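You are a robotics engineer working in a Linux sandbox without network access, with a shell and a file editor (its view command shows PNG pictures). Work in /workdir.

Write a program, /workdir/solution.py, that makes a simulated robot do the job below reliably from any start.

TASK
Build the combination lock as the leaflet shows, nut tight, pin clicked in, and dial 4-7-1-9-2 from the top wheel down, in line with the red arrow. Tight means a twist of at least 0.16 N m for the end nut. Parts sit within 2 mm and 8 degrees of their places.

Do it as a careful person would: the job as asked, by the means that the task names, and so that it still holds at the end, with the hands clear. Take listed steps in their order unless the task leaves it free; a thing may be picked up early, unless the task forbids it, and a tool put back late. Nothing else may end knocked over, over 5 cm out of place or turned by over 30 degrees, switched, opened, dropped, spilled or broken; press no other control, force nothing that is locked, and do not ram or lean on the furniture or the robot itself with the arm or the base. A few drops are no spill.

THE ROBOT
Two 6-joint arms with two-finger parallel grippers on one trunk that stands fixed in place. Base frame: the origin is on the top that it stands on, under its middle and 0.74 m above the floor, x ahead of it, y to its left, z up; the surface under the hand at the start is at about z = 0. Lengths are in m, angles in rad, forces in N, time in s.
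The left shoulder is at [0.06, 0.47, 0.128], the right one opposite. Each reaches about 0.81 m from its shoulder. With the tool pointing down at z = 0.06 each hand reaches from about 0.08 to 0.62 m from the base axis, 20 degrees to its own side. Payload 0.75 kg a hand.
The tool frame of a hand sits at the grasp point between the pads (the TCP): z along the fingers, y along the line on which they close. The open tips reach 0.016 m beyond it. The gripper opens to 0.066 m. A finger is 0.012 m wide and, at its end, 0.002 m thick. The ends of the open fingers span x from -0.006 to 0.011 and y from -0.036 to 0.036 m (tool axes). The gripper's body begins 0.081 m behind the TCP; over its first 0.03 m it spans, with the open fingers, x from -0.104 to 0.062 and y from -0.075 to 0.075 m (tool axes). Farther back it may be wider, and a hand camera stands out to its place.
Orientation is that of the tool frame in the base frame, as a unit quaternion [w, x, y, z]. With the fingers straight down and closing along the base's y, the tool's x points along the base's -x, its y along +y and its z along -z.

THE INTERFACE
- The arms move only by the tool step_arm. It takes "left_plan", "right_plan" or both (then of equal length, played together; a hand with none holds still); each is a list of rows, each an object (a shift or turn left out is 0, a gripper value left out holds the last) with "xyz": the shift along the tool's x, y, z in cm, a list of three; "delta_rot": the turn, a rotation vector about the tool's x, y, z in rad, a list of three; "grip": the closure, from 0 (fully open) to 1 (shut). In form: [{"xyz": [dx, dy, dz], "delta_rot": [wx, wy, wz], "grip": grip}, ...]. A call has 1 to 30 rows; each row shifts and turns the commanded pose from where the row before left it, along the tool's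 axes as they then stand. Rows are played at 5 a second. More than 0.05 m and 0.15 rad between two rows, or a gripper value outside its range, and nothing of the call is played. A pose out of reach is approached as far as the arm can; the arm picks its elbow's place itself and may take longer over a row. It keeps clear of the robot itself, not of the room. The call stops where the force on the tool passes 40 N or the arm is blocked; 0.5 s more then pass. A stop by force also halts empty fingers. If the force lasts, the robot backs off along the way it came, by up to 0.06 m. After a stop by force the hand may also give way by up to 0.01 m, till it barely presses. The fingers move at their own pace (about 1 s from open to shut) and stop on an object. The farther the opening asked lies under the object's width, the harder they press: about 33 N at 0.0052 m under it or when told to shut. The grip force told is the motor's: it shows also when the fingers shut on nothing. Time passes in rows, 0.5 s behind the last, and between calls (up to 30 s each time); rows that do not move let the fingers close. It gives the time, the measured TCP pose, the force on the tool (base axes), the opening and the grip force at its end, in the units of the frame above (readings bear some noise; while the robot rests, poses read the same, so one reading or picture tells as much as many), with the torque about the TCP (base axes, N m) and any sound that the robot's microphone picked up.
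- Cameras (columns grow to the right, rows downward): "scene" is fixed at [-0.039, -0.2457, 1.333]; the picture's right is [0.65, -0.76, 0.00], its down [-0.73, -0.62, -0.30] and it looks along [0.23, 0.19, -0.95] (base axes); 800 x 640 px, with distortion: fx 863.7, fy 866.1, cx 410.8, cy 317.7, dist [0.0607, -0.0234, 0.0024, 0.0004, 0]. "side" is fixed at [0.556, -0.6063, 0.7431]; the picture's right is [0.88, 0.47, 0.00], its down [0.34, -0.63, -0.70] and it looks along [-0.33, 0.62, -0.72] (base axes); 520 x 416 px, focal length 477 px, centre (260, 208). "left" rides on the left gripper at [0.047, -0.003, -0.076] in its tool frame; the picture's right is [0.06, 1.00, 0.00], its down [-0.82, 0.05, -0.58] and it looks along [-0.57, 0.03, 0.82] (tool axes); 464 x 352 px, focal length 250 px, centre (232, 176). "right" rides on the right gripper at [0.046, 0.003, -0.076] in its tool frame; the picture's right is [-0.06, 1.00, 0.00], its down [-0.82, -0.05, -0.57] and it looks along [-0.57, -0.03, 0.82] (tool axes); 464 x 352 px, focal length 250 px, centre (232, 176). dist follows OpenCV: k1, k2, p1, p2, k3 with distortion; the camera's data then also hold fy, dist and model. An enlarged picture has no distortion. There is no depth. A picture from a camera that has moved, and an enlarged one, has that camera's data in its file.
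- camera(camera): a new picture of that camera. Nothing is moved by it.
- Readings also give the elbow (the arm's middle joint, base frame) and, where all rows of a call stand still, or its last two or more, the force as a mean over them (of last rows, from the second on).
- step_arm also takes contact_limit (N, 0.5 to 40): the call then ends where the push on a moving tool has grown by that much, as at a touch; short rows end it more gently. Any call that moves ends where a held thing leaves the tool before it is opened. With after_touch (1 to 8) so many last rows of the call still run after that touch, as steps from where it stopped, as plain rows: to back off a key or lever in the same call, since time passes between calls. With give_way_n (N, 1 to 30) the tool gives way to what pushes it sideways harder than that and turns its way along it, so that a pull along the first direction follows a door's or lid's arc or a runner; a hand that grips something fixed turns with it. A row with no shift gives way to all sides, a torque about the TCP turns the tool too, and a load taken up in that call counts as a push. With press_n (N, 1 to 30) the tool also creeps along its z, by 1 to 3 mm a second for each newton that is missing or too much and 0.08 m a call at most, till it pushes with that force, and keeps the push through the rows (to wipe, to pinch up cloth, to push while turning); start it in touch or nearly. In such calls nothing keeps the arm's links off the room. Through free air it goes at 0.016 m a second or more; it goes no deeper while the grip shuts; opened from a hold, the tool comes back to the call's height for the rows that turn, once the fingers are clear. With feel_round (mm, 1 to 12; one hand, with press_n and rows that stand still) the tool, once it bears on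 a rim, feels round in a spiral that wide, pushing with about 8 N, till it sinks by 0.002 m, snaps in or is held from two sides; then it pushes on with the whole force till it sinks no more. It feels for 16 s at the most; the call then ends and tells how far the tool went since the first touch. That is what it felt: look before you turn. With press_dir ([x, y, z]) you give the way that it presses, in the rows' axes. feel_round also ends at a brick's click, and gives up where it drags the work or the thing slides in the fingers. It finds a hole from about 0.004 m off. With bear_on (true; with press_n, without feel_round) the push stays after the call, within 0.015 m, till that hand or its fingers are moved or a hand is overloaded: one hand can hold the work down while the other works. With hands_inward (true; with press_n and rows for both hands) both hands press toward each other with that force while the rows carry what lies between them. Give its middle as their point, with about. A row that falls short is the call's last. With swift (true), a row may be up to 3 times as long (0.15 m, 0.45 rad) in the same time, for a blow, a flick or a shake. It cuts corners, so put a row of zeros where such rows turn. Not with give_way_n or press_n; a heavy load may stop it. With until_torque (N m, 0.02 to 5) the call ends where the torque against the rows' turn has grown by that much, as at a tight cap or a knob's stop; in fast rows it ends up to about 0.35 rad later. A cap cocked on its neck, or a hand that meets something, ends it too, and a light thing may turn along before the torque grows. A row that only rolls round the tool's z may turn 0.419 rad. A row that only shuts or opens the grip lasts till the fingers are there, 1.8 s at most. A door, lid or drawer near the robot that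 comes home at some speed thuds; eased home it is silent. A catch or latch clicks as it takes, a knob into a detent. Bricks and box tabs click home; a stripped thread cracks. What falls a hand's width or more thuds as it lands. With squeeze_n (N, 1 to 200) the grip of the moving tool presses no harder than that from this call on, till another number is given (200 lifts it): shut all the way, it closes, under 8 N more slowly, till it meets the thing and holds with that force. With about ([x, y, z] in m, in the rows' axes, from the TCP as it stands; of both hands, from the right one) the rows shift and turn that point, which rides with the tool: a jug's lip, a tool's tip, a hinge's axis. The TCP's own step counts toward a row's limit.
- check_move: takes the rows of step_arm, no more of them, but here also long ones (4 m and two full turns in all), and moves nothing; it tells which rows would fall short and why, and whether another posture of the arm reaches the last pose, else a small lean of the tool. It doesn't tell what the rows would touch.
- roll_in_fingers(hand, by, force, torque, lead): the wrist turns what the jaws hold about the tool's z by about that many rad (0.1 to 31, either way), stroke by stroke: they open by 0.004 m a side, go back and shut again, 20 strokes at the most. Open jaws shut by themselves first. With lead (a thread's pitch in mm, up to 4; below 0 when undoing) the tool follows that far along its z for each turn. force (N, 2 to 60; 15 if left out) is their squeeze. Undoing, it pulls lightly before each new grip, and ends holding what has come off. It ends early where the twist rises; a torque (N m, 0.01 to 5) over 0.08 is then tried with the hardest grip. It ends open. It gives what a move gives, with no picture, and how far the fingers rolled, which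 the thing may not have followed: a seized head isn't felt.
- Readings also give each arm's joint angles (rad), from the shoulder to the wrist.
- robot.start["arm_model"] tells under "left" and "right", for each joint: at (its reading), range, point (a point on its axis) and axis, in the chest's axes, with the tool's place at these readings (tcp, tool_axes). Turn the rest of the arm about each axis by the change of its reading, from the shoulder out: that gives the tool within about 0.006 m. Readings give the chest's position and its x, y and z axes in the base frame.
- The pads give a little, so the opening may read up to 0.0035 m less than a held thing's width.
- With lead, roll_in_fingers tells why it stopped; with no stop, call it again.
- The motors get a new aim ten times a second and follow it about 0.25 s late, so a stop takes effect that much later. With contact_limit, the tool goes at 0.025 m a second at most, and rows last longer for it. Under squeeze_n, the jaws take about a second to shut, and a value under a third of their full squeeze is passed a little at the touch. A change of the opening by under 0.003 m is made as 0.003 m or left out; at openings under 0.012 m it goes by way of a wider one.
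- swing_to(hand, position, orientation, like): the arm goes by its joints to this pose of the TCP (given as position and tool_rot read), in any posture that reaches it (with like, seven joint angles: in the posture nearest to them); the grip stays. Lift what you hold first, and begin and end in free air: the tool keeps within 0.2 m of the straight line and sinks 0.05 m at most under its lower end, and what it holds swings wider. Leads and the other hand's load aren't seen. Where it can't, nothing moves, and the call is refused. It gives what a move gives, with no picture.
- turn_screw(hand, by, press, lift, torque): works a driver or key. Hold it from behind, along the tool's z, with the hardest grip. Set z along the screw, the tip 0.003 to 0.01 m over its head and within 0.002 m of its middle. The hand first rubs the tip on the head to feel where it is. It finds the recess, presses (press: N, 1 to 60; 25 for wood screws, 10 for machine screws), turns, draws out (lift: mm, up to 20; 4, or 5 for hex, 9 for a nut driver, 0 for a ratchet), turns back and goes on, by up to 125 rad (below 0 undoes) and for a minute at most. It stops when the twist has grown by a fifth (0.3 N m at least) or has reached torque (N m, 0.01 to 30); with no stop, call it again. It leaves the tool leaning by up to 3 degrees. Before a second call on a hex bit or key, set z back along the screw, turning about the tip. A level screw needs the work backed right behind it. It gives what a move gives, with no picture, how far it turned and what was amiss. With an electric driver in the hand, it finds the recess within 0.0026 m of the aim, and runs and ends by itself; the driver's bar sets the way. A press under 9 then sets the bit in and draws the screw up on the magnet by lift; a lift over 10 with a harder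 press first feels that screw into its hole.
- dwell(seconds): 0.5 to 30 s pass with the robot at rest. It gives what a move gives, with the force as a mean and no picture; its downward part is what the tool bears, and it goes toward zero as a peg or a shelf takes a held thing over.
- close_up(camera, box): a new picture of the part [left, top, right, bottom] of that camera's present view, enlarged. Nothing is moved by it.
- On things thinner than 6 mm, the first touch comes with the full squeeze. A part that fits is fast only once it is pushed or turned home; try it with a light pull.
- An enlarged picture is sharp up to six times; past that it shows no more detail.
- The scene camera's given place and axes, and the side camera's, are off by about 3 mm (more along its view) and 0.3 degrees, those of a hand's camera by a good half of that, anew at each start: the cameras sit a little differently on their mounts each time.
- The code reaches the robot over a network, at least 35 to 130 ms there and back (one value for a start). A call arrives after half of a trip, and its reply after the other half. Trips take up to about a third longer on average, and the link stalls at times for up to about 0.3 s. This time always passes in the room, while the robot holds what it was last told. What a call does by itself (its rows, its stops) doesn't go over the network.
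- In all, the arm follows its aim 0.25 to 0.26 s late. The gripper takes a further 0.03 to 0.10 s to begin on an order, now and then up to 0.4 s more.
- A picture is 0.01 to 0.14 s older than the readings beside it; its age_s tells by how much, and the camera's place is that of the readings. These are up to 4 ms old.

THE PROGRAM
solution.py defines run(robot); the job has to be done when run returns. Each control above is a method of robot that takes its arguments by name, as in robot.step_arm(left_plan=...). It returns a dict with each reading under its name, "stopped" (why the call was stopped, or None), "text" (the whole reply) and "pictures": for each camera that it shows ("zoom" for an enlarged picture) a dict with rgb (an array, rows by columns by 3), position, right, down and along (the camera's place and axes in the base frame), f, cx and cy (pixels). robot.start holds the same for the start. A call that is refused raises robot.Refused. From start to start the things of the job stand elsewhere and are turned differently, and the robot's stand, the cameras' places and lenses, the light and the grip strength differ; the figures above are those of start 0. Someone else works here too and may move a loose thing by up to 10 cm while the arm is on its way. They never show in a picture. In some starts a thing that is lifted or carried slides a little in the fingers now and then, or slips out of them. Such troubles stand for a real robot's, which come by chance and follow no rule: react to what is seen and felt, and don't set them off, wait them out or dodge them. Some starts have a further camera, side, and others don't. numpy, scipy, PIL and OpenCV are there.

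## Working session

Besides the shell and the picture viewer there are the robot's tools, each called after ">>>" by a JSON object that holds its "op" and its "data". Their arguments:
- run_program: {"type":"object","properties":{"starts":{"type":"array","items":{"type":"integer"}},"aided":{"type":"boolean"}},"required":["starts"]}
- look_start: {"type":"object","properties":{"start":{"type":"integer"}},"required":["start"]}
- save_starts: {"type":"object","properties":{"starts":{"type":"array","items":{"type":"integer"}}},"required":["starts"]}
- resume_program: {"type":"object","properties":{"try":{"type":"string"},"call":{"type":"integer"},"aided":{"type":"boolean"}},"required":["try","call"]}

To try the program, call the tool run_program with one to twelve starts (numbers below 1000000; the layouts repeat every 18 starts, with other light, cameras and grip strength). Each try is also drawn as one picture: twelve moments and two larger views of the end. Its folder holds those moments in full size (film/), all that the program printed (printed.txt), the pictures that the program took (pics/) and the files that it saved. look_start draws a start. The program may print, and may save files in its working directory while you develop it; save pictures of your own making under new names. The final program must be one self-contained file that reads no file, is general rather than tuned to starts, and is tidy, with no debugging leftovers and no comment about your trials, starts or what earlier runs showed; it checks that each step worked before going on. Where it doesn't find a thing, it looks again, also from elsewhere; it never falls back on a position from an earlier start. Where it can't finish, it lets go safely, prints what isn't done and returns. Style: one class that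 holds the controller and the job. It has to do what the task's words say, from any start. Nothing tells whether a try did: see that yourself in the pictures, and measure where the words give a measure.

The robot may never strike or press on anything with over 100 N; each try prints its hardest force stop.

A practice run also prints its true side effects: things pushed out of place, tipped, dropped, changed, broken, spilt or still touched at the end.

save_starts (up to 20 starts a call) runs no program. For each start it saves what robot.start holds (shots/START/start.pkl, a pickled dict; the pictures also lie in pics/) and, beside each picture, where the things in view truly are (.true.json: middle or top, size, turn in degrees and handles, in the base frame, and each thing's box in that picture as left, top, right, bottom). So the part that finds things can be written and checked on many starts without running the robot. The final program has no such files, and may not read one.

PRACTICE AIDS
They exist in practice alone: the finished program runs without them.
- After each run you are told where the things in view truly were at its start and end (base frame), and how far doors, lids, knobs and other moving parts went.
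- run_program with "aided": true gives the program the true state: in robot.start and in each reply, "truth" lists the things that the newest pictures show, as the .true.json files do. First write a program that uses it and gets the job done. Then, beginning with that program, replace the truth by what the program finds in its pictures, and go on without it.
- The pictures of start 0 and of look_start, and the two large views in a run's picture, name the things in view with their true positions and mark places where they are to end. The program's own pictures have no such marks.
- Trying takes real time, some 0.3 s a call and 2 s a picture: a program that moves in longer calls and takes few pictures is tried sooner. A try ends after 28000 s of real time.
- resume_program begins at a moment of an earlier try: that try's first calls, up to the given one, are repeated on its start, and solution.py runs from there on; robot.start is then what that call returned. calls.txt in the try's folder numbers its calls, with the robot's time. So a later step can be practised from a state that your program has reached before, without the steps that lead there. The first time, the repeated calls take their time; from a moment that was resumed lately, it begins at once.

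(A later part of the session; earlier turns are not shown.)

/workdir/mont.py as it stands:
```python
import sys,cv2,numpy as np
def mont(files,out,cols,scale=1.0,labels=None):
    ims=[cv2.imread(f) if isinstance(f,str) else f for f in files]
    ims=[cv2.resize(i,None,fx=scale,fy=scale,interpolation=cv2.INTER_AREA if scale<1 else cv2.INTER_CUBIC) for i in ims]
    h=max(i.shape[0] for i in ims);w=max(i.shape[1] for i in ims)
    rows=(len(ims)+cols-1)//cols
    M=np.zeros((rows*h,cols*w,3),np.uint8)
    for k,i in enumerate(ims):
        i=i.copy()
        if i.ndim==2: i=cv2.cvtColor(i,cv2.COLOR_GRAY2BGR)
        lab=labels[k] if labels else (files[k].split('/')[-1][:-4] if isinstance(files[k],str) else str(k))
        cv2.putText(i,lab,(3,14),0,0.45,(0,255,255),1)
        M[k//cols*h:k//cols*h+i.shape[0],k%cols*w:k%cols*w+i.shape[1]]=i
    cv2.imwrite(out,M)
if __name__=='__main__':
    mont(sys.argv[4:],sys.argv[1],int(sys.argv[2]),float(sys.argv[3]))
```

```bash
cd /workdir && cp -r src src_backup4 && for s in runs/026_start*; do echo "== $s: $(cat $s/printed.txt | tr '\n' ' ' | cut -c1-300)"; grep -E "!!|empty_hands$|tighten ->|press_home ->|push_in ->|NEED|runs_free ->|real time|retake" $s/log.txt | grep -v "runs_free -> True" | cut -c1-170 | awk '{ if ($0 ~ /NEED \[ *-?[0-9]+\.\]/) next; print }'; done
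```

```text
== runs/026_start100: 
 756.9 c784     tighten -> True 
 816.2 c845     press_home -> False 
 847.3 c875          !! step_arm {'heard': 'snap'}
 849.8 c878     press_home -> True 
 850.9 c879    push_in -> True 
 867.4 c890   read_wheels -> [-0.17  0.12 -0.1  -0.19  0.1 ] NEED [-10.   7.  -6. -11.   6.] sup 0.92/89 0.88/90 0.86/153 d160
 914.4 c933   read_wheels -> [-0.02  0.21 -0.02  0.03  0.21] NEED [-1. 12. -1.  2. 12.] sup 0.97/90 0.90/90 0.80/153 d163
 947.4 c962   read_wheels -> [-0.02 -0.02 -0.24 -0.02 -0.  ] NEED [ -1.  -1. -14.  -1.  -0.] sup 0.94/89 0.91/89 0.86/153 d166
 972.8 c984   read_wheels -> [-0.02 -0.    0.02 -0.05  0.02] NEED [-1. -0.  1. -3.  1.] sup 0.95/91 0.94/91 0.86/153 d169
 972.8 c984  empty_hands
 979.4 c986  real time 3739.156137943268
== runs/026_start101: 
 714.5 c677     tighten -> True 
 767.2 c727          !! step_arm {'heard': 'snap'}
 769.6 c730     press_home -> True 
 772.0 c732    push_in -> True 
 787.0 c741   read_wheels -> [-0.16  0.12 -0.07 -0.21  0.12] NEED [ -9.   7.  -4. -12.   7.] sup 0.94/91 0.94/91 0.79/155 d148
 843.3 c795   read_wheels -> [-0.02  0.21 -0.03 -0.    0.24] NEED [-1. 12. -2. -0. 14.] sup 0.92/89 0.93/89 0.74/154 d151
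 876.5 c822   read_wheels -> [-0.02 -0.   -0.23 -0.12  0.03] NEED [ -1.  -0. -13.  -7.   2.] sup 0.85/92 0.84/92 0.78/154 d154
 907.5 c847   read_wheels -> [-0.02  0.09 -0.    0.16  0.17] NEED [-1.  5. -0.  9. 10.] sup 0.93/92 0.92/92 0.78/154 d157
 941.1 c880   read_wheels -> [-0.05  0.05 -0.05  0.03 -0.24] NEED [ -3.   3.  -3.   2. -14.] sup 0.96/91 0.93/91 0.86/153 d160
 968.6 c905   read_wheels -> [-0.05  0.07 -0.03  0.05  0.02] NEED [-3.  4. -2.  3.  1.] sup 0.93/91 0.93/91 0.87/153 d163
 968.6 c905  empty_hands
 975.3 c907  real time 3745.6131784915924
== runs/026_start102: 
 300.9 c306   empty_hands
 700.1 c658     tighten -> True 
 754.8 c715          !! step_arm {'heard': 'snap'}
 757.2 c718     press_home -> True 
 759.6 c720    push_in -> True 
 766.5 c728   read_wheels -> [-0.14  0.14 -0.05 -0.21  0.12] NEED [ -8.   8.  -3. -12.   7.] sup 0.88/90 0.89/90 0.77/154 d144
 814.0 c771   read_wheels -> [-0.14  0.17 -0.05 -0.02  0.23] NEED [-8. 10. -3. -1. 13.] sup 0.88/89 0.89/90 0.74/154 d147
 858.4 c810   read_wheels -> [-0.09  0.05 -0.24 -0.07  0.03] NEED [ -5.   3. -14.  -4.   2.] sup 0.93/89 0.93/89 0.75/154 d150
 888.3 c836   read_wheels -> [-0.03  0.09 -0.03  0.09  0.12] NEED [-2.  5. -2.  5.  7.] sup 0.89/89 0.89/89 0.75/154 d153
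 914.2 c860   read_wheels -> [-0.03  0.07 -0.03  0.09  0.02] NEED [-2.  4. -2.  5.  1.] sup 0.91/90 0.90/90 0.69/154 d156
 914.2 c860  empty_hands
 920.0 c862  real time 3532.904303073883
== runs/026_start103: 
 510.2 c515   empty_hands
 530.6 c543   empty_hands
 655.3 c649     tighten -> True 
 703.5 c701          !! step_arm {'heard': 'snap'}
 705.8 c704     press_home -> True 
 708.9 c706    push_in -> True 
 714.0 c713   read_wheels -> [-0.17  0.14 -0.05 -0.19  0.16] NEED [-10.   8.  -3. -11.   9.] sup 0.88/88 0.87/88 0.74/154 d141
 759.6 c756   read_wheels -> [-0.    0.19 -0.05 -0.03 -0.02] NEED [-0. 11. -3. -2. -1.] sup 0.87/89 0.83/89 0.63/154 d144
 785.4 c778   read_wheels -> [-0.   -0.   -0.05 -0.03 -0.02] NEED [-0. -0. -3. -2. -1.] sup 0.83/90 0.83/90 0.59/154 d147
 785.4 c778  empty_hands
 791.3 c780  real time 2939.394433259964
== runs/026_start104: 
 732.3 c687     tighten -> True 
 779.1 c734          !! step_arm {'heard': 'snap'}
 781.5 c737     press_home -> True 
 783.9 c739    push_in -> True 
 789.1 c746   read_wheels -> [-0.17  0.12 -0.07 -0.21  0.14] NEED [-10.   7.  -4. -12.   8.] sup 0.96/91 0.88/90 0.70/152 d150
 839.8 c792   read_wheels -> [-0.03  0.24 -0.1  -0.05  0.17] NEED [-2. 14. -6. -3. 10.] sup 0.95/91 0.81/89 0.80/152 d153
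 878.6 c826   read_wheels -> [-0.05 -0.02 -0.23 -0.07  0.03] NEED [ -3.  -1. -13.  -4.   2.] sup 0.95/93 0.92/91 0.77/152 d156
 912.7 c857   read_wheels -> [-0.05 -0.   -0.09  0.07  0.12] NEED [-3. -0. -5.  4.  7.] sup 0.92/91 0.91/91 0.74/153 d159
 938.9 c881   read_wheels -> [-0.03 -0.   -0.09  0.05 -0.  ] NEED [-2. -0. -5.  3. -0.] sup 0.91/92 0.92/92 0.75/153 d162
 938.9 c881  empty_hands
 945.6 c883  real time 3826.855277776718
== runs/026_start105: 
  67.5 c121         !! step_arm {'stopped': 'stopped in row 1 (left hand): the force on the tool passed its limit at 40 N (the readings are from after the stop); the comm
 811.1 c754     tighten -> True 
 865.3 c802          !! step_arm {'heard': 'snap'}
 868.0 c805     press_home -> True 
 870.5 c807    push_in -> True 
 886.1 c816   read_wheels -> [-0.16  0.12 -0.05 -0.19  0.16] NEED [ -9.   7.  -3. -11.   9.] sup 0.94/87 0.89/87 0.70/153 d148
 935.5 c859   read_wheels -> [-0.03  0.17 -0.03 -0.02  0.12] NEED [-2. 10. -2. -1.  7.] sup 0.89/88 0.86/88 0.70/153 d151
 968.6 c887   read_wheels -> [-0.03 -0.07 -0.33 -0.12  0.02] NEED [ -2.  -4. -19.  -7.   1.] sup 0.89/88 0.84/88 0.70/153 d154
 999.1 c912   read_wheels -> [-0.02  0.03  0.09 -0.    0.14] NEED [-1.  2.  5. -0.  8.] sup 0.88/88 0.87/88 0.73/153 d157
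1037.9 c947   read_wheels -> [-0.03  0.02 -0.02 -0.07 -0.  ] NEED [-2.  1. -1. -4. -0.] sup 0.86/88 0.86/88 0.71/153 d160
1037.9 c947  empty_hands
1045.2 c949  real time 3638.8299055099487
== runs/026_start106: 
 786.8 c791     tighten -> True 
 828.0 c832          !! step_arm {'heard': 'snap'}
 830.4 c835     press_home -> True 
 832.9 c837    push_in -> True 
 838.4 c844   read_wheels -> [-0.16  0.14 -0.1  -0.21  0.12] NEED [ -9.   8.  -6. -12.   7.] sup 0.90/90 0.92/90 0.68/154 d143
 891.1 c892   read_wheels -> [-0.03  0.14 -0.   -0.02  0.14] NEED [-2.  8. -0. -1.  8.] sup 0.88/89 0.86/89 0.65/154 d146
 923.6 c920   read_wheels -> [-0.03 -0.   -0.1  -0.1   0.05] NEED [-2. -0. -6. -6.  3.] sup 0.88/91 0.79/90 0.73/154 d149
 953.6 c946   read_wheels -> [-0.03  0.02  0.05 -0.    0.1 ] NEED [-2.  1.  3. -0.  6.] sup 0.90/91 0.91/90 0.79/154 d152
 979.5 c970   read_wheels -> [-0.03  0.02  0.03 -0.    0.03] NEED [-2.  1.  2. -0.  2.] sup 0.88/90 0.88/90 0.70/154 d155
 979.5 c970  empty_hands
 985.7 c972  real time 3369.749514102936
== runs/026_start107: 
 222.4 c274          !! step_arm {'stopped': 'stopped in row 7 (left hand): the held thing left the tool; the commanded pose is now the measured one', 'stopped in row 7 (
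 233.8 c281   empty_hands
 455.6 c507         !! step_arm {'stopped': 'stopped in row 4 (right hand): the held thing left the tool; the commanded pose is now the measured one', 'stopped in row 4 (
 455.6 c507   empty_hands
 838.7 c826     tighten -> True 
 885.4 c871          !! step_arm {'heard': 'snap'}
 887.9 c874     press_home -> True 
 890.4 c876    push_in -> True 
 895.4 c883   read_wheels -> [-0.19  0.12 -0.09 -0.19  0.14] NEED [-11.   7.  -5. -11.   8.] sup 0.87/90 0.87/90 0.68/153 d152
 951.2 c931   read_wheels -> [ 0.02  0.21 -0.12  0.02  0.1 ] NEED [ 1. 12. -7.  1.  6.] sup 0.88/93 0.87/93 0.61/153 d155
 992.4 c965   read_wheels -> [ 0.03  0.03 -0.16  0.03 -0.03] NEED [ 2.  2. -9.  2. -2.] sup 0.91/89 0.91/89 0.72/154 d158
1021.2 c989   read_wheels -> [-0.    0.02 -0.02  0.03 -0.  ] NEED [-0.  1. -1.  2. -0.] sup 0.91/91 0.92/91 0.78/153 d161
1021.2 c989  empty_hands
1027.3 c991  real time 3888.784036397934
== runs/026_start108: 
 680.6 c656     tighten -> True 
 729.8 c705          !! step_arm {'heard': 'snap'}
 732.1 c708     press_home -> True 
 734.5 c710    push_in -> True 
 738.9 c717   read_wheels -> [-0.21  0.09 -0.1  -0.21  0.1 ] NEED [-12.   5.  -6. -12.   6.] sup 0.94/87 0.96/87 0.82/154 d150
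 792.6 c767   read_wheels -> [-0.03  0.19 -0.05 -0.03  0.1 ] NEED [-2. 11. -3. -2.  6.] sup 0.87/89 0.93/89 0.75/154 d153
 822.7 c793   read_wheels -> [-0.03 -0.03 -0.05 -0.05  0.02] NEED [-2. -2. -3. -3.  1.] sup 0.92/89 0.92/89 0.75/155 d156
 822.7 c793  empty_hands
 829.5 c795  real time 3051.5795872211456
== runs/026_start109: 
 641.5 c603     tighten -> True 
 692.1 c657          !! step_arm {'heard': 'snap'}
 694.5 c660     press_home -> True 
 696.8 c662    push_in -> True 
 701.3 c669   read_wheels -> [-0.16  0.14 -0.05 -0.17  0.14] NEED [ -9.   8.  -3. -10.   8.] sup 0.89/93 0.91/93 0.74/153 d133
 753.2 c714   read_wheels -> [-0.03  0.19 -0.07 -0.09  0.28] NEED [-2. 11. -4. -5. 16.] sup 0.84/81 0.89/81 0.88/154 d137
 794.8 c752   read_wheels -> [-0.03  0.05 -0.14  0.02  0.1 ] NEED [-2.  3. -8.  1.  6.] sup 0.89/92 0.90/92 0.82/154 d140
 829.4 c784   read_wheels -> [ 0.03  0.12 -0.05  0.07  0.09] NEED [ 2.  7. -3.  4.  5.] sup 0.83/93 0.83/93 0.74/153 d143
 861.5 c814   read_wheels -> [ 0.03  0.03 -0.14 -0.   -0.  ] NEED [ 2.  2. -8. -0. -0.] sup 0.90/92 0.90/92 0.84/154 d146
 890.2 c840   read_wheels -> [ 0.03  0.09 -0.    0.07  0.09] NEED [ 2.  5. -0.  4.  5.] sup 0.87/92 0.88/92 0.82/154 d149
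 890.2 c840  empty_hands
 896.0 c842  real time 4132.011501550674
== runs/026_start110: 
 495.0 c440   empty_hands
 748.9 c644     tighten -> True 
 803.4 c692          !! step_arm {'heard': 'snap'}
 805.9 c695     press_home -> True 
 809.3 c698    push_in -> True 
 824.9 c707   read_wheels -> [-0.17  0.14 -0.07 -0.19  0.12] NEED [-10.   8.  -4. -11.   7.] sup 0.92/87 0.92/87 0.65/154 d136
 881.0 c755   read_wheels -> [-0.05  0.12 -0.03 -0.03  0.12] NEED [-3.  7. -2. -2.  7.] sup 0.90/87 0.90/87 0.81/153 d139
 914.5 c782   read_wheels -> [-0.03  0.03 -0.05 -0.09  0.05] NEED [-2.  2. -3. -5.  3.] sup 0.90/87 0.90/87 0.80/153 d142
 940.0 c802   read_wheels -> [-0.03  0.02 -0.05 -0.03  0.12] NEED [-2.  1. -3. -2.  7.] sup 0.87/88 0.87/88 0.78/153 d145
 967.3 c826   read_wheels -> [-0.03  0.03 -0.05 -0.03  0.03] NEED [-2.  2. -3. -2.  2.] sup 0.92/88 0.94/88 0.78/153 d148
 967.3 c826  empty_hands
 974.3 c828  real time 3257.1663115024567
== runs/026_start111: 
 208.5 c228   empty_hands
 696.4 c689     tighten -> True 
 733.5 c728          !! step_arm {'heard': 'snap'}
 735.7 c731     press_home -> True 
 738.0 c733    push_in -> True 
 743.1 c740   read_wheels -> [-0.17  0.12 -0.09 -0.21  0.14] NEED [-10.   7.  -5. -12.   8.] sup 0.90/89 0.84/88 0.74/152 d146
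 789.5 c784   read_wheels -> [-0.03  0.17 -0.02 -0.02  0.03] NEED [-2. 10. -1. -1.  2.] sup 0.90/91 0.87/90 0.85/152 d149
 816.0 c806   read_wheels -> [-0.03  0.02 -0.02 -0.03  0.02] NEED [-2.  1. -1. -2.  1.] sup 0.95/91 0.86/90 0.86/152 d152
 816.0 c806  empty_hands
 821.5 c808  real time 2798.5524866580963
```

View /workdir/runs/026_start105/film.png

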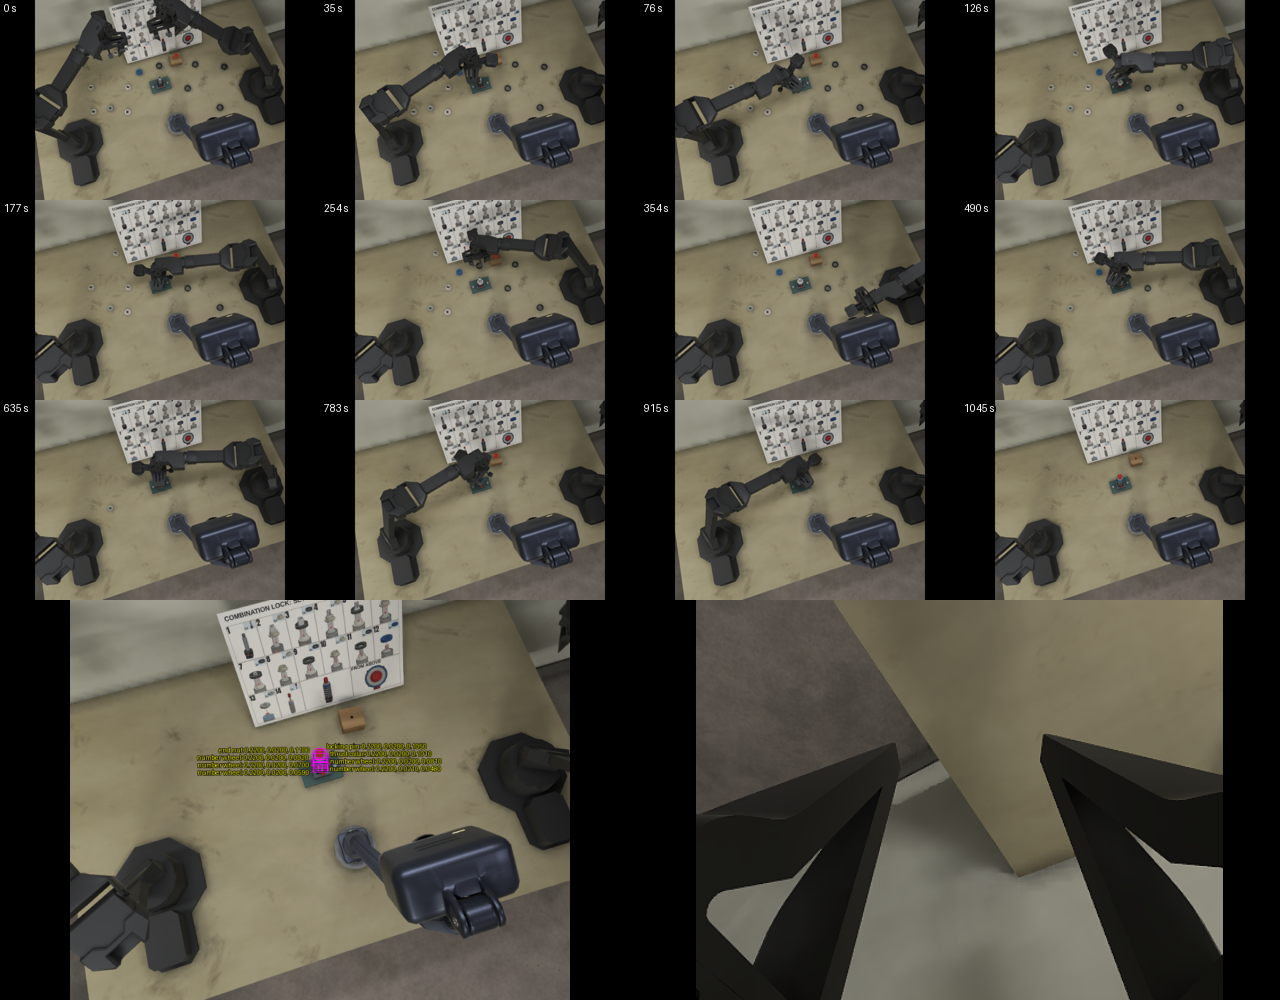

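```bash
cd /workdir && ls runs/026_start105/pics | tail -5; ls runs/026_start105/pics | wc -l; F=""; for s in runs/026_start*; do F="$F $(ls $s/pics/*.png $s/pics/*.jpg 2>/dev/null | sort | tail -2 | head -1)"; done; echo $F; python3 mont.py v/final.png 4 0.8 $F
```

```text
943_zoom.png
965_zoom.json
965_zoom.png
968_zoom.json
968_zoom.png
334
runs/026_start100/pics/986_zoom.png runs/026_start101/pics/958_zoom.png runs/026_start102/pics/912_zoom.png runs/026_start103/pics/826_zoom.png runs/026_start104/pics/934_zoom.png runs/026_start105/pics/965_zoom.png runs/026_start106/pics/974_zoom.png runs/026_start107/pics/983_zoom.png runs/026_start108/pics/844_zoom.png runs/026_start109/pics/893_zoom.png runs/026_start110/pics/878_zoom.png runs/026_start111/pics/855_zoom.png
```

```bash
cd /workdir && grep -n -B28 -A12 '!!.*40 N' runs/026_start105/log.txt | cut -c1-230
```

```text
96-  41.9 c099          check_move: left hand would fall short: row 26, 27 (row 26: the arm would meet the robot's body; short by 0.02 m and 0.0 rad; no clear posture reaches the last pose from here; it does with the tool turned b
97-  41.9 c100          check_move: left hand would fall short: row 15, 16 (row 15: the arm would meet the robot's body; short by 0.024 m and 0.0 rad; no clear posture reaches the last pose from here; it does with the tool turned 
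98-  41.9 c101          check_move: left hand would fall short: row 16, 17 (row 16: the arm would meet the robot's body; short by 0.024 m and 0.0 rad; no clear posture reaches the last pose from here; it does with the tool turned 
99-  41.9 c102          check_move: left hand would fall short: row 26, 27 (row 26: the arm would meet the robot's body; short by 0.02 m and 0.0 rad; no clear posture reaches the last pose from here; it does with the tool turned b
100-  41.9 c102      travel -> False z 143.9 miss [-37.6 359.7 -90.8  -0.8  -0.1 -92.1] sag [ 2 -3 -9 10  1 -8] F [-3.7 11.  -2.7] gap 66.1
101-  41.9 c103          check_move: left hand would fall short: row 22, 23 (row 22: the arm would meet the robot's body; short by 0.021 m and 0.017 rad; no clear posture reaches the last pose from here; it does with the tool turn
102-  41.9 c104          check_move: left hand would fall short: row 24, 25 (row 24: the arm would meet the robot's body; short by 0.02 m and 0.017 rad; no clear posture reaches the last pose from here; it does with the tool turne
103-  41.9 c105          check_move: left hand would fall short: row 27, 28 (row 27: the arm would meet the robot's body; short by 0.021 m and 0.017 rad; no clear posture reaches the last pose from here; it does with the tool turn
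104-  41.9 c106          check_move: left hand would fall short: row 15, 16 (row 15: the arm would meet the robot's body; short by 0.024 m and 0.0 rad; no clear posture reaches the last pose from here; it does with the tool turned
105-  41.9 c107          check_move: left hand would fall short: row 24, 25 (row 24: the arm would meet the robot's body; short by 0.02 m and 0.017 rad; no clear posture reaches the last pose from here; it does with the tool turne
106-  41.9 c107      travel -> False z 143.9 miss [-36.7 359.2 -88.4 -21.4  -4.3 -61.3] sag [ 2 -3 -9 10  1 -8] F [-3.7 11.  -2.7] gap 66.1
107-  41.9 c108          check_move: left hand would fall short: row 27, 28 (row 27: the arm would meet the robot's body; short by 0.009 m and 0.0 rad; no clear posture reaches the last pose from here; it does with the tool turned
108-  41.9 c109          check_move: left hand would fall short: row 16, 17 (row 16: the arm would meet the robot's body; short by 0.011 m and 0.0 rad; no clear posture reaches the last pose from here; it does with the tool turned
109-  41.9 c110          check_move: left hand would fall short: row 18, 19 (row 18: the arm would meet the robot's body; short by 0.011 m and 0.0 rad; no clear posture reaches the last pose from here; it does with the tool turned
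110-  41.9 c111          check_move: left hand would fall short: row 19, 20 (row 19: the arm would meet the robot's body; short by 0.01 m and 0.0 rad; no clear posture reaches the last pose from here; it does with the tool turned 
111-  41.9 c112          check_move: left hand would fall short: row 16, 17 (row 16: the arm would meet the robot's body; short by 0.01 m and 0.0 rad; no clear posture reaches the last pose from here; it does with the tool turned 
112-  41.9 c112      travel -> False z 143.9 miss [-35.8 362.8 -88.4   7.3 -24.7 126.3] sag [ 2 -3 -9 10  1 -8] F [-3.7 11.  -2.7] gap 66.1
113-  62.4 c115      travel -> True z 56.7 miss [-2.   4.2 -2.   0.9  0.1  0.3] sag [5 0 0 5 2 2] F [-0.4 -2.1  3.4] gap 36.1
114-  62.4 c115     hover -> cost 1.18 
115-  62.4 c116     sight_part -> True sup 0.87/156 0.87/156 d008 res [ 0.83 -0.23  0.03 -0.05  0.    0.37] [181.0 374.1 0.0] yaw 156.0
116-  63.6 c117     steer -> True z 36.9 miss [-0.6  1.2 -1.3  0.   0.  -0.3] sag [5 0 2 4 1 1] F [ 2.3 -0.4  3.8] gap 28.1
117-  63.6 c117     settle left [181.6 370.7 19.6] 0.0012
118-  64.5 c118      steer -> True z 36.5 miss [-0.1  0.1  0.3 -0.3  0.  -0.3] sag [5 0 2 5 2 1] F [ 0.4  0.4 -2.8] gap 28.1
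119-  64.5 c118     settle -> True 
120-  64.5 c118     lower left [181.6 370.7 19.0] 0.0090
121-  65.5 c119      steer -> True z 27.7 miss [ 0.5  0.  -0.1 -0.1 -0.3  0.2] sag [ 5 -1  3  4  2  1] F [ 0.7 -1.2  3. ] gap 28.1
122-  66.6 c120      steer -> True z 19.0 miss [ 0.4  0.2 -0.   0.1  0.   0. ] sag [5 1 1 3 3 3] F [ 0.2 -1.7  3.1] gap 28.1
123-  66.6 c120     lower -> 0.0000 
124:  67.5 c121         !! step_arm {'stopped': 'stopped in row 1 (left hand): the force on the tool passed its limit at 40 N (the readings are from after the stop); the commanded pose is now the measured one', 'stopped in row 1 (
125-  67.5 c121     grip -> None gap 20.5 z 19.6
126-  68.9 c122     steer -> True z 56.3 miss [ 0.9  0.8  1.3  0.4 -0.1 -0.2] sag [ 0  2 -3 -4  5  0] F [-0.5  0.9 -4.8] gap 20.5
127-  68.9 c123     sight_held -> True sup 0.35/109 0.80/111 d009 held [ 4.9   0.41 16.8 ] gap 20.5 axis [-20.4  -0.3] yaw 122.0
128-  68.9 c123    pick -> True 
129-  68.9 c123   fetch -> left 
130-  68.9 c123   mount left
131-  68.9 c123    thread_on left
132-  68.9 c123     enter left 7
133-  75.9 c125      travel -> True z 138.1 miss [ 0.5 -2.6  6.4 -1.  -0.2  0. ] sag [ 2 -6 -8 -3  3  2] F [-1.1  6.9 -1.3] gap 20.5
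134-  76.8 c126      steer -> True z 144.0 miss [-1.3 -0.4  0.5 -0.1  0.1 -0.3] sag [ 2 -7 -9  0  2  2] F [ 0.4  0.7 -4. ] gap 20.5
135-  78.2 c127      steer -> True z 142.2 miss [-0.8 -1.1  2.2 -0.6  0.4 -0. ] sag [ 2 -7 -9  0  2  3] F [-3.   8.6 -2.5] gap 20.5
136-  78.2 c127      pass_rim left 0 115.0000 7
```

```bash
cd /workdir && F=""; for s in runs/026_start*; do F="$F $s/pics/$(ls $s/pics | grep png | sort -n | tail -2 | head -1)"; done; python3 mont.py v/final.png 4 0.8 $F; grep '!!.*40 N' runs/026_start105/log.txt; sed -n 118,124p runs/026_start105/calls.txt | cut -c1-400
```

```text
  67.5 c121         !! step_arm {'stopped': 'stopped in row 1 (left hand): the force on the tool passed its limit at 40 N (the readings are from after the stop); the commanded pose is now the measured one', 'stopped in row 1 (left hand)': 'the force on the tool passed its limit at 40 N (the readings are from after the stop); the commanded pose is now the measured one'}
118 64.5 s step_arm
119 65.5 s step_arm
120 66.6 s step_arm
121 67.5 s step_arm
122 68.9 s step_arm
123 69.1 s close_up
124 69.3 s check_move
```

View /workdir/v/final.png

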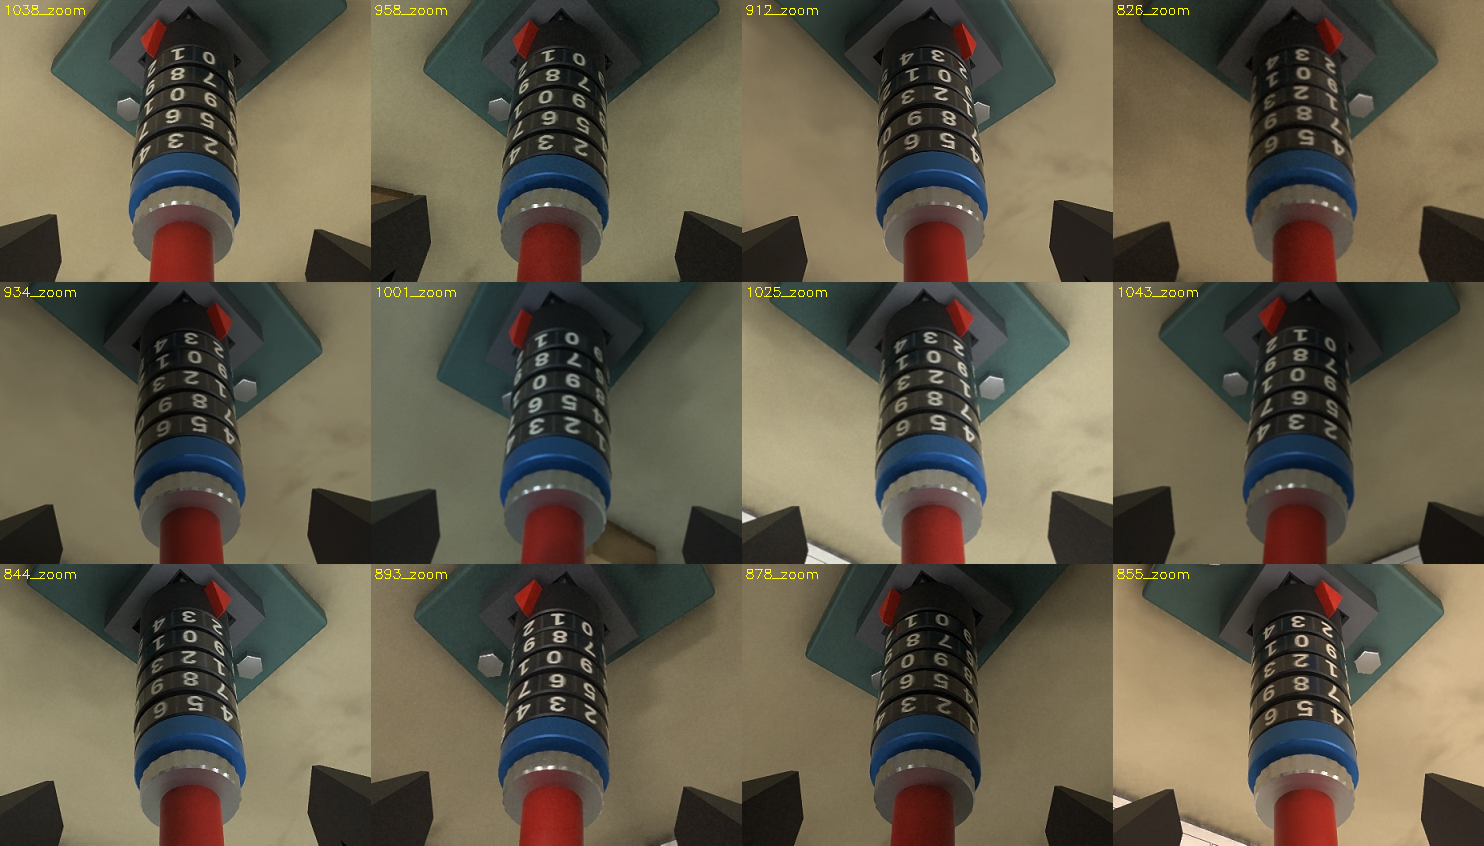

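```bash
cd /workdir && for s in 102 103 110 111; do f=runs/026_start$s/log.txt; for n in $(grep -n "empty_hands$" $f | head -n -1 | cut -d: -f1); do echo "=== $s line $n"; sed -n "$((n-14)),$((n+1))p" $f | grep -v check_move | cut -c1-170; done; done
```

```text
=== 102 line 564
 291.6 c298     hover right hub True
 295.3 c300      travel -> True z 45.8 miss [-5.6  6.3  8.9  0.9 -0.9  0.1] sag [ -2 -13  -9  17  10 -14] F [ -6.5 -12.5  -0.9] gap 36.4
 295.3 c300     hover -> cost 0.74 
 295.3 c301     sight_part -> True sup 0.92/153 0.91/153 d068 res [-0.8   0.07 -0.97  0.13  0.09 -0.04] [344.7 66.6 0.0] yaw 147.3
 296.8 c302     steer -> True z 34.5 miss [ 1.5 -2.4  1.1  0.4 -0.1 -0.2] sag [ -4 -20   3  16   1 -12] F [0.3 0.  2.4] gap 28.3
 296.8 c302     settle right [341.7 64.9 19.6] 0.0012
 297.6 c303      steer -> True z 33.6 miss [ 1.4  1.1  1.   1.4 -0.1 -0.1] sag [ -4 -19   2  14  -3 -12] F [ 0.5  1.  -2.1] gap 28.3
 298.4 c304      steer -> True z 34.1 miss [ 0.4  0.4 -0.5  1.1  0.2 -0.3] sag [ -4 -19   3  12  -5 -12] F [-1.8 -1.6  0. ] gap 28.3
 298.4 c304     settle -> True 
 298.4 c304     lower right [341.7 64.9 19.0] 0.0090
 299.7 c305      steer -> True z 31.8 miss [-1.9 -2.5 -6.8 -0.   0.7  0.3] sag [ -4 -19  14  12 -12 -12] F [2.7 5.2 1.6] gap 28.3
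 299.7 c305     lower -> 0.0129 
 300.9 c306     steer -> True z 60.8 miss [ 0.4  1.3  4.   0.5  0.  -0.1] sag [ -4 -23   4  14  -7 -11] F [ 0.3  0.2 -4.2] gap 28.3
 300.9 c306    pick -> False 
 300.9 c306   empty_hands
 300.9 c306   survey
=== 103 line 994
 501.9 c507     hover right nut True
 505.1 c509      travel -> True z 52.0 miss [ 2.  -1.4  0.5 -0.   0.2 -0.2] sag [ -2  -6 -13   3  10  -2] F [-0.4 -1.1  2.8] gap 49.5
 505.1 c509     hover -> cost 0.63 
 505.1 c510     sight_part -> True sup 0.78/125 0.75/125 d121 res [-1.35 -0.38  1.62 -1.23  0.99 -0.03] [333.1 20.3 0.0] yaw -0.1
 506.2 c511     steer -> True z 33.8 miss [-1.3 -0.6 -0.3 -0.2  0.2  0.1] sag [ -1  -6 -13   2  12  -2] F [1.1 1.2 2. ] gap 41.5
 506.2 c511     settle right [333.4 20.8 17.5] 0.0012
 507.0 c512      steer -> True z 35.6 miss [ 0.4  0.7 -1.8  0.2 -0.2  0.2] sag [ -1  -6 -12   3   7  -2] F [ -7.  -12.6  -0.7] gap 41.5
 507.0 c512     settle -> True 
 507.0 c512     lower right [333.4 20.8 16.9] 0.0090
 508.1 c513      steer -> True z 24.4 miss [-0.5 -0.8  2.2  0.3 -0.2  0.2] sag [ -1 -13  -2   3   1  -2] F [-2.  -3.7  1.7] gap 41.5
 509.1 c514      steer -> True z 21.4 miss [-1.6 -3.  -4.5 -0.3  0.2  0.2] sag [ -1 -16  11   3  -6  -2] F [2.1 4.  0. ] gap 41.5
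 509.1 c514     lower -> 0.0045 
 510.2 c515     steer -> True z 49.6 miss [-0.3 -0.2  4.9  0.4 -0.4 -0. ] sag [ -1 -21   4   3  -3  -2] F [ 0.7  0.1 -4.8] gap 41.5
 510.2 c515    pick -> False 
 510.2 c515   empty_hands
 510.2 c515   survey
=== 103 line 1020
 524.7 c536      travel -> True z 46.5 miss [  8.8 -10.    6.    0.5   0.9  -1.2] sag [  2 -21   5   1   7   6] F [ -8.3 -16.2  -0.4] gap 49.5
 524.7 c536     hover -> cost 0.64 
 524.7 c537     sight_part -> True sup 0.87/124 0.81/125 d122 res [-1.43 -0.67  1.6  -1.32  1.06 -0.04] [333.3 20.7 0.0] yaw -0.0
 525.8 c538     steer -> True z 32.4 miss [-0.7  1.2  1.1  0.3  0.1  0.4] sag [  3 -22   6   2   5   5] F [10.2 17.9 -0.9] gap 41.5
 525.8 c538     settle right [333.4 21.2 17.5] 0.0012
 526.6 c539      steer -> True z 27.9 miss [ 1.   1.7  4.5  0.2 -0.3  0.4] sag [  3 -22   0   3  10   5] F [ 1.6  2.8 -2.3] gap 41.5
 527.5 c540      steer -> True z 28.2 miss [ 1.2  1.7 -0.3  0.2 -0.3  0.8] sag [  3 -22   0   3   5   5] F [-1.4 -1.5 -2.6] gap 41.5
 528.3 c541      steer -> True z 28.1 miss [ 0.1 -0.2  0.1 -0.2 -0.   0.5] sag [  3 -22   0   2   5   0] F [ 3.4  4.6 -1.9] gap 41.5
 528.3 c541     settle -> True 
 528.3 c541     lower right [333.4 21.2 16.9] 0.0090
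 529.4 c542      steer -> True z 25.2 miss [-1.3 -1.1 -6.1 -0.5  0.3  0.2] sag [  3 -18   2   4   5  -2] F [ 0.8 -0.2  2.6] gap 41.5
 529.4 c542     lower -> 0.0083 
 530.6 c543     steer -> True z 59.3 miss [ 0.8  2.1 -1.1 -0.1  0.1  0.1] sag [  3 -16 -12   2  11   0] F [ 0.8  0.  -5. ] gap 41.5
 530.6 c543    pick -> False 
 530.6 c543   empty_hands
 530.6 c543   survey
=== 110 line 823
 495.0 c430     travel -> True z 246.3 miss [-3.3  0.6 -0.8  1.   1.2  0.2] sag [ 13  -4  -2 -12   6  16] F [4.8 0.8 3.2] gap 27.6
 495.0 c430    hover right wheel True
 495.0 c435     travel -> False z 243.1 miss [-161.4  534.5 -191.4   -1.6    0.4   35.6] sag [ 17   0 -13 -19  13  24] F [ 4.6 -1.5  3.8] gap 45.6
 495.0 c440     travel -> False z 243.1 miss [-165.   533.2 -189.   -24.4    1.  -123.2] sag [ 17   0 -13 -19  13  24] F [ 4.6 -1.5  3.8] gap 45.6
 495.0 c440   empty_hands
 495.0 c440   survey
=== 111 line 421
 202.0 c222    best_grasp -> cost 1.56 right [405.8 69.1 0.0] lean 0.35
 202.0 c222    pick right hub True
 202.0 c222     hover right hub True
 205.3 c224      travel -> True z 48.4 miss [ 2.7  0.6  6.3  1.  -0.7 -0.6] sag [  2 -21  11   8  -6  -1] F [-10.1 -14.   -0.7] gap 35.7
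 205.3 c224     hover -> cost 1.56 
 205.3 c225     sight_part -> True sup 0.91/155 0.90/155 d052 res [0.54 1.12 0.34 0.08 0.08 0.02] [405.2 67.9 0.0] yaw 16.0
 206.2 c226     steer -> True z 30.8 miss [ 0.2 -0.6  4.8  0.4  0.2 -0.7] sag [  2 -29  20   8 -10  -1] F [10.2 16.9 -1.7] gap 27.7
 206.2 c226     settle right [403.5 64.9 19.6] 0.0012
 206.2 c226     settle -> True 
 206.2 c226     lower right [403.5 64.9 19.0] 0.0090
 207.3 c227      steer -> True z 28.0 miss [-1.6 -1.1 -6.3 -0.1  0.8  0.1] sag [  2 -29  24  10 -13  -3] F [3.5 4.6 0.3] gap 27.7
 207.3 c227     lower -> 0.0091 
 208.5 c228     steer -> True z 57.9 miss [-0.9  1.5  3.1  0.3  0.1  0.2] sag [  2 -30  17   9  -8  -1] F [ 0.9  1.7 -4.1] gap 27.7
 208.5 c228    pick -> False 
 208.5 c228   empty_hands
 208.5 c228   survey
```

```bash
cd /workdir && for s in runs/026_start*; do echo "== $s"; awk '/ tighten (left|right)/{on=1; printf "  T:"} on&&/ roll ->/{for(i=1;i<=NF;i++) if($i=="torque") printf " %s", $(i+1)} on&&/grip ->/{printf " |"} /tighten ->/{on=0; print " " $NF}' $s/log.txt; done
```

```text
== runs/026_start100
  T: 0.079 0.072 0.081 0.089 0.122 0.092 0.111 0.058 | 0.281 0.261 0.258 0.262 0.292 0.308 0.322 | True
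== runs/026_start101
  T: 0.082 0.100 0.080 0.093 0.120 0.091 0.080 0.080 | 0.261 0.319 0.300 0.312 0.319 | True
== runs/026_start102
  T: 0.082 0.075 0.079 0.037 0.042 0.057 0.072 0.066 | 0.165 0.235 0.270 0.321 | True
== runs/026_start103
  T: 0.085 0.138 0.099 0.091 0.153 0.099 0.111 0.112 | 0.210 0.351 0.330 | True
== runs/026_start104
  T: 0.053 0.085 0.113 0.065 0.112 0.100 0.078 0.094 | 0.187 0.166 0.193 0.229 0.204 0.265 0.265 0.252 0.221 0.283 0.281 0.263 0.262 0.320 0.304 | True
== runs/026_start105
  T: 0.071 0.100 0.131 0.100 0.081 0.052 0.118 0.079 | 0.151 0.152 0.257 0.202 0.217 0.220 0.276 0.230 0.276 0.263 0.312 0.303 | True
== runs/026_start106
  T: 0.101 0.103 0.097 0.112 0.107 0.121 0.132 0.126 | 0.309 0.331 0.388 | True
== runs/026_start107
  T: -0.090 0.150 0.077 0.101 0.071 0.139 0.100 0.130 | 0.230 0.261 0.348 0.339 | True
== runs/026_start108
  T: 0.108 0.108 0.104 0.126 0.155 0.091 0.097 0.100 | 0.281 0.271 0.311 0.281 0.361 0.332 | True
== runs/026_start109
  T: -0.077 0.108 0.090 0.039 0.108 0.071 0.074 0.110 | 0.253 0.252 0.218 0.221 0.271 0.232 0.260 0.340 0.301 | True
== runs/026_start110
  T: 0.059 0.120 0.110 0.089 0.130 0.100 0.140 0.099 | 0.159 0.330 0.340 | True
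== runs/026_start111
  T: 0.092 0.083 0.110 0.101 0.075 0.113 0.086 0.086 | 0.299 0.289 0.280 0.289 0.338 | True
```

```bash
cd /workdir && ls runs/026_start101/state_1* runs/026_start104/state_1* runs/026_start109/state_1*; tail -3 runs/026_start104/calls.txt; cat x_common.py | head -30; grep -n "" runs/026_start110/log.txt | sed -n 795,823p | cut -c1-200 | grep -v check_move; grep -c check_move runs/026_start*/log.txt
```

```text
runs/026_start101/state_10_c581.pkl
runs/026_start101/state_11_c678.pkl
runs/026_start101/state_12_c733.pkl
runs/026_start104/state_10_c559.pkl
runs/026_start104/state_11_c688.pkl
runs/026_start104/state_12_c740.pkl
runs/026_start109/state_10_c492.pkl
runs/026_start109/state_11_c604.pkl
runs/026_start109/state_12_c663.pkl
881 939.0 s close_up
882 939.6 s check_move
883 945.6 s step_arm
def yaws(job, arm):
    job.look(arm, carry(arm.lock, [0, 0, 0.06]), 0.09)
    near = [t for t in sorted(NOW.truth, key=lambda t: t["centre"][2]) if np.linalg.norm(np.array(t["centre"][:2]) - job.lock[:2, 3]) < 0.03]
    return (np.array([t["yaw"] for t in near if t["name"] == "number wheel"]), [(t["yaw"], t["tilt"]) for t in near if t["name"] == "wheel hub"][:2], [t["tilt"] for t in near if t["name"] == "number wheel"][:2])
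def trial(job, arm, name, tips, angle, step, pre=None, profile=False, **options):
    job.straddle(arm)
    ok = job.surround(arm, -angle / 2, tips - 1, tips + 1)
    before = yaws(job, arm)[0]
    job.grip(arm, 0); p0, t0 = job.tool(arm), job.twist(arm)
    if pre: pre(job, arm)
    prof = []
    if profile:
        for _ in range(int(abs(angle) / step)):
            job.roll(arm, np.sign(angle) * step * 0.999, **options); prof.append("%.0f" % (100 * arm.torque))
    else: job.roll(arm, angle, step, **options)
    T, gap, drift, turned = arm.torque, arm.gap, (job.tool(arm)[:3, 3] - p0[:3, 3]) * 1e3, np.degrees(job.twist(arm) - t0)
    mid = yaws(job, arm)
    job.grip(arm, WIDE)
    after = yaws(job, arm)[0]
    log("XP %-9s ok %d z %.1f hand %.0f wheels %s from %s T %.2f gap %.1f drift %s hubs %s tilt %s %s" % (name, ok, p0[2, 3] * 1e3 - TIP, turned, -wrap(after - before, 360).round() if len(after) == len(before) else after, before, T, gap, drift.round(1), mid[1], mid[2], " ".join(prof)))
def shove(x, y, z):
    def pre(job, arm):
        job.play(arm, [nudge(arm.aim, np.r_[x * MM, y * MM, z * MM, 0, 0, 0])])
    return pre
def relax(job, arm):
    job.play(arm, [forward(arm.chain, arm.joints + arm.sag)[0]])
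795: 486.1 c425     let_go left 0.0000
796: 487.5 c426      grip -> None gap 27.6 z 102.7
797: 488.9 c427     steer -> True z 140.7 miss [ 0.5 -1.9  2.8 -0.3 -0.1  0.1] sag [ 0 -3 -5  6 -2  3] F [ 0.1  0.2 -5.3] gap 27.6
798: 488.9 c427    thread_on -> True 
799: 488.9 c427    sight_mounted left
800: 488.9 c428     sight_lock -> [224.8 17.8 -0.1] sup 0.90/159 0.89/159 d097 res [ 0.04  0.05  0.15 -0.06 -0.14  0.04] local [-0.03 -0.05 -0.07  0.05  0.13 -0.02]
801: 488.9 c428    sight_mounted -> 85.8633 sup 0.99/98 0.97/117 0.43/129 0.31/140 0.31/146 0.28/150 0.29/152 0.26/156 d098 TRUE 
802: 488.9 c428   mount -> True 
803: 488.9 c428  STATE saved 8 428
804: 488.9 c428  add_part -> None DONE 8 hub real 926
805: 488.9 c428  add_part
806: 488.9 c428   fetch wheel
807: 488.9 c428    best_grasp -> cost 1.44 right [79.4 -22.1 0.0] lean 0.00
808: 488.9 c428    park left
809: 495.0 c430     travel -> True z 246.3 miss [-3.3  0.6 -0.8  1.   1.2  0.2] sag [ 13  -4  -2 -12   6  16] F [4.8 0.8 3.2] gap 27.6
810: 495.0 c430    hover right wheel True
816: 495.0 c435     travel -> False z 243.1 miss [-161.4  534.5 -191.4   -1.6    0.4   35.6] sag [ 17   0 -13 -19  13  24] F [ 4.6 -1.5  3.8] gap 45.6
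822: 495.0 c440     travel -> False z 243.1 miss [-165.   533.2 -189.   -24.4    1.  -123.2] sag [ 17   0 -13 -19  13  24] F [ 4.6 -1.5  3.8] gap 45.6
823: 495.0 c440   empty_hands
runs/026_start100/log.txt:35
runs/026_start101/log.txt:0
runs/026_start102/log.txt:0
runs/026_start103/log.txt:0
runs/026_start104/log.txt:0
runs/026_start105/log.txt:70
runs/026_start106/log.txt:120
runs/026_start107/log.txt:70
runs/026_start108/log.txt:0
runs/026_start109/log.txt:0
runs/026_start110/log.txt:10
runs/026_start111/log.txt:0
```

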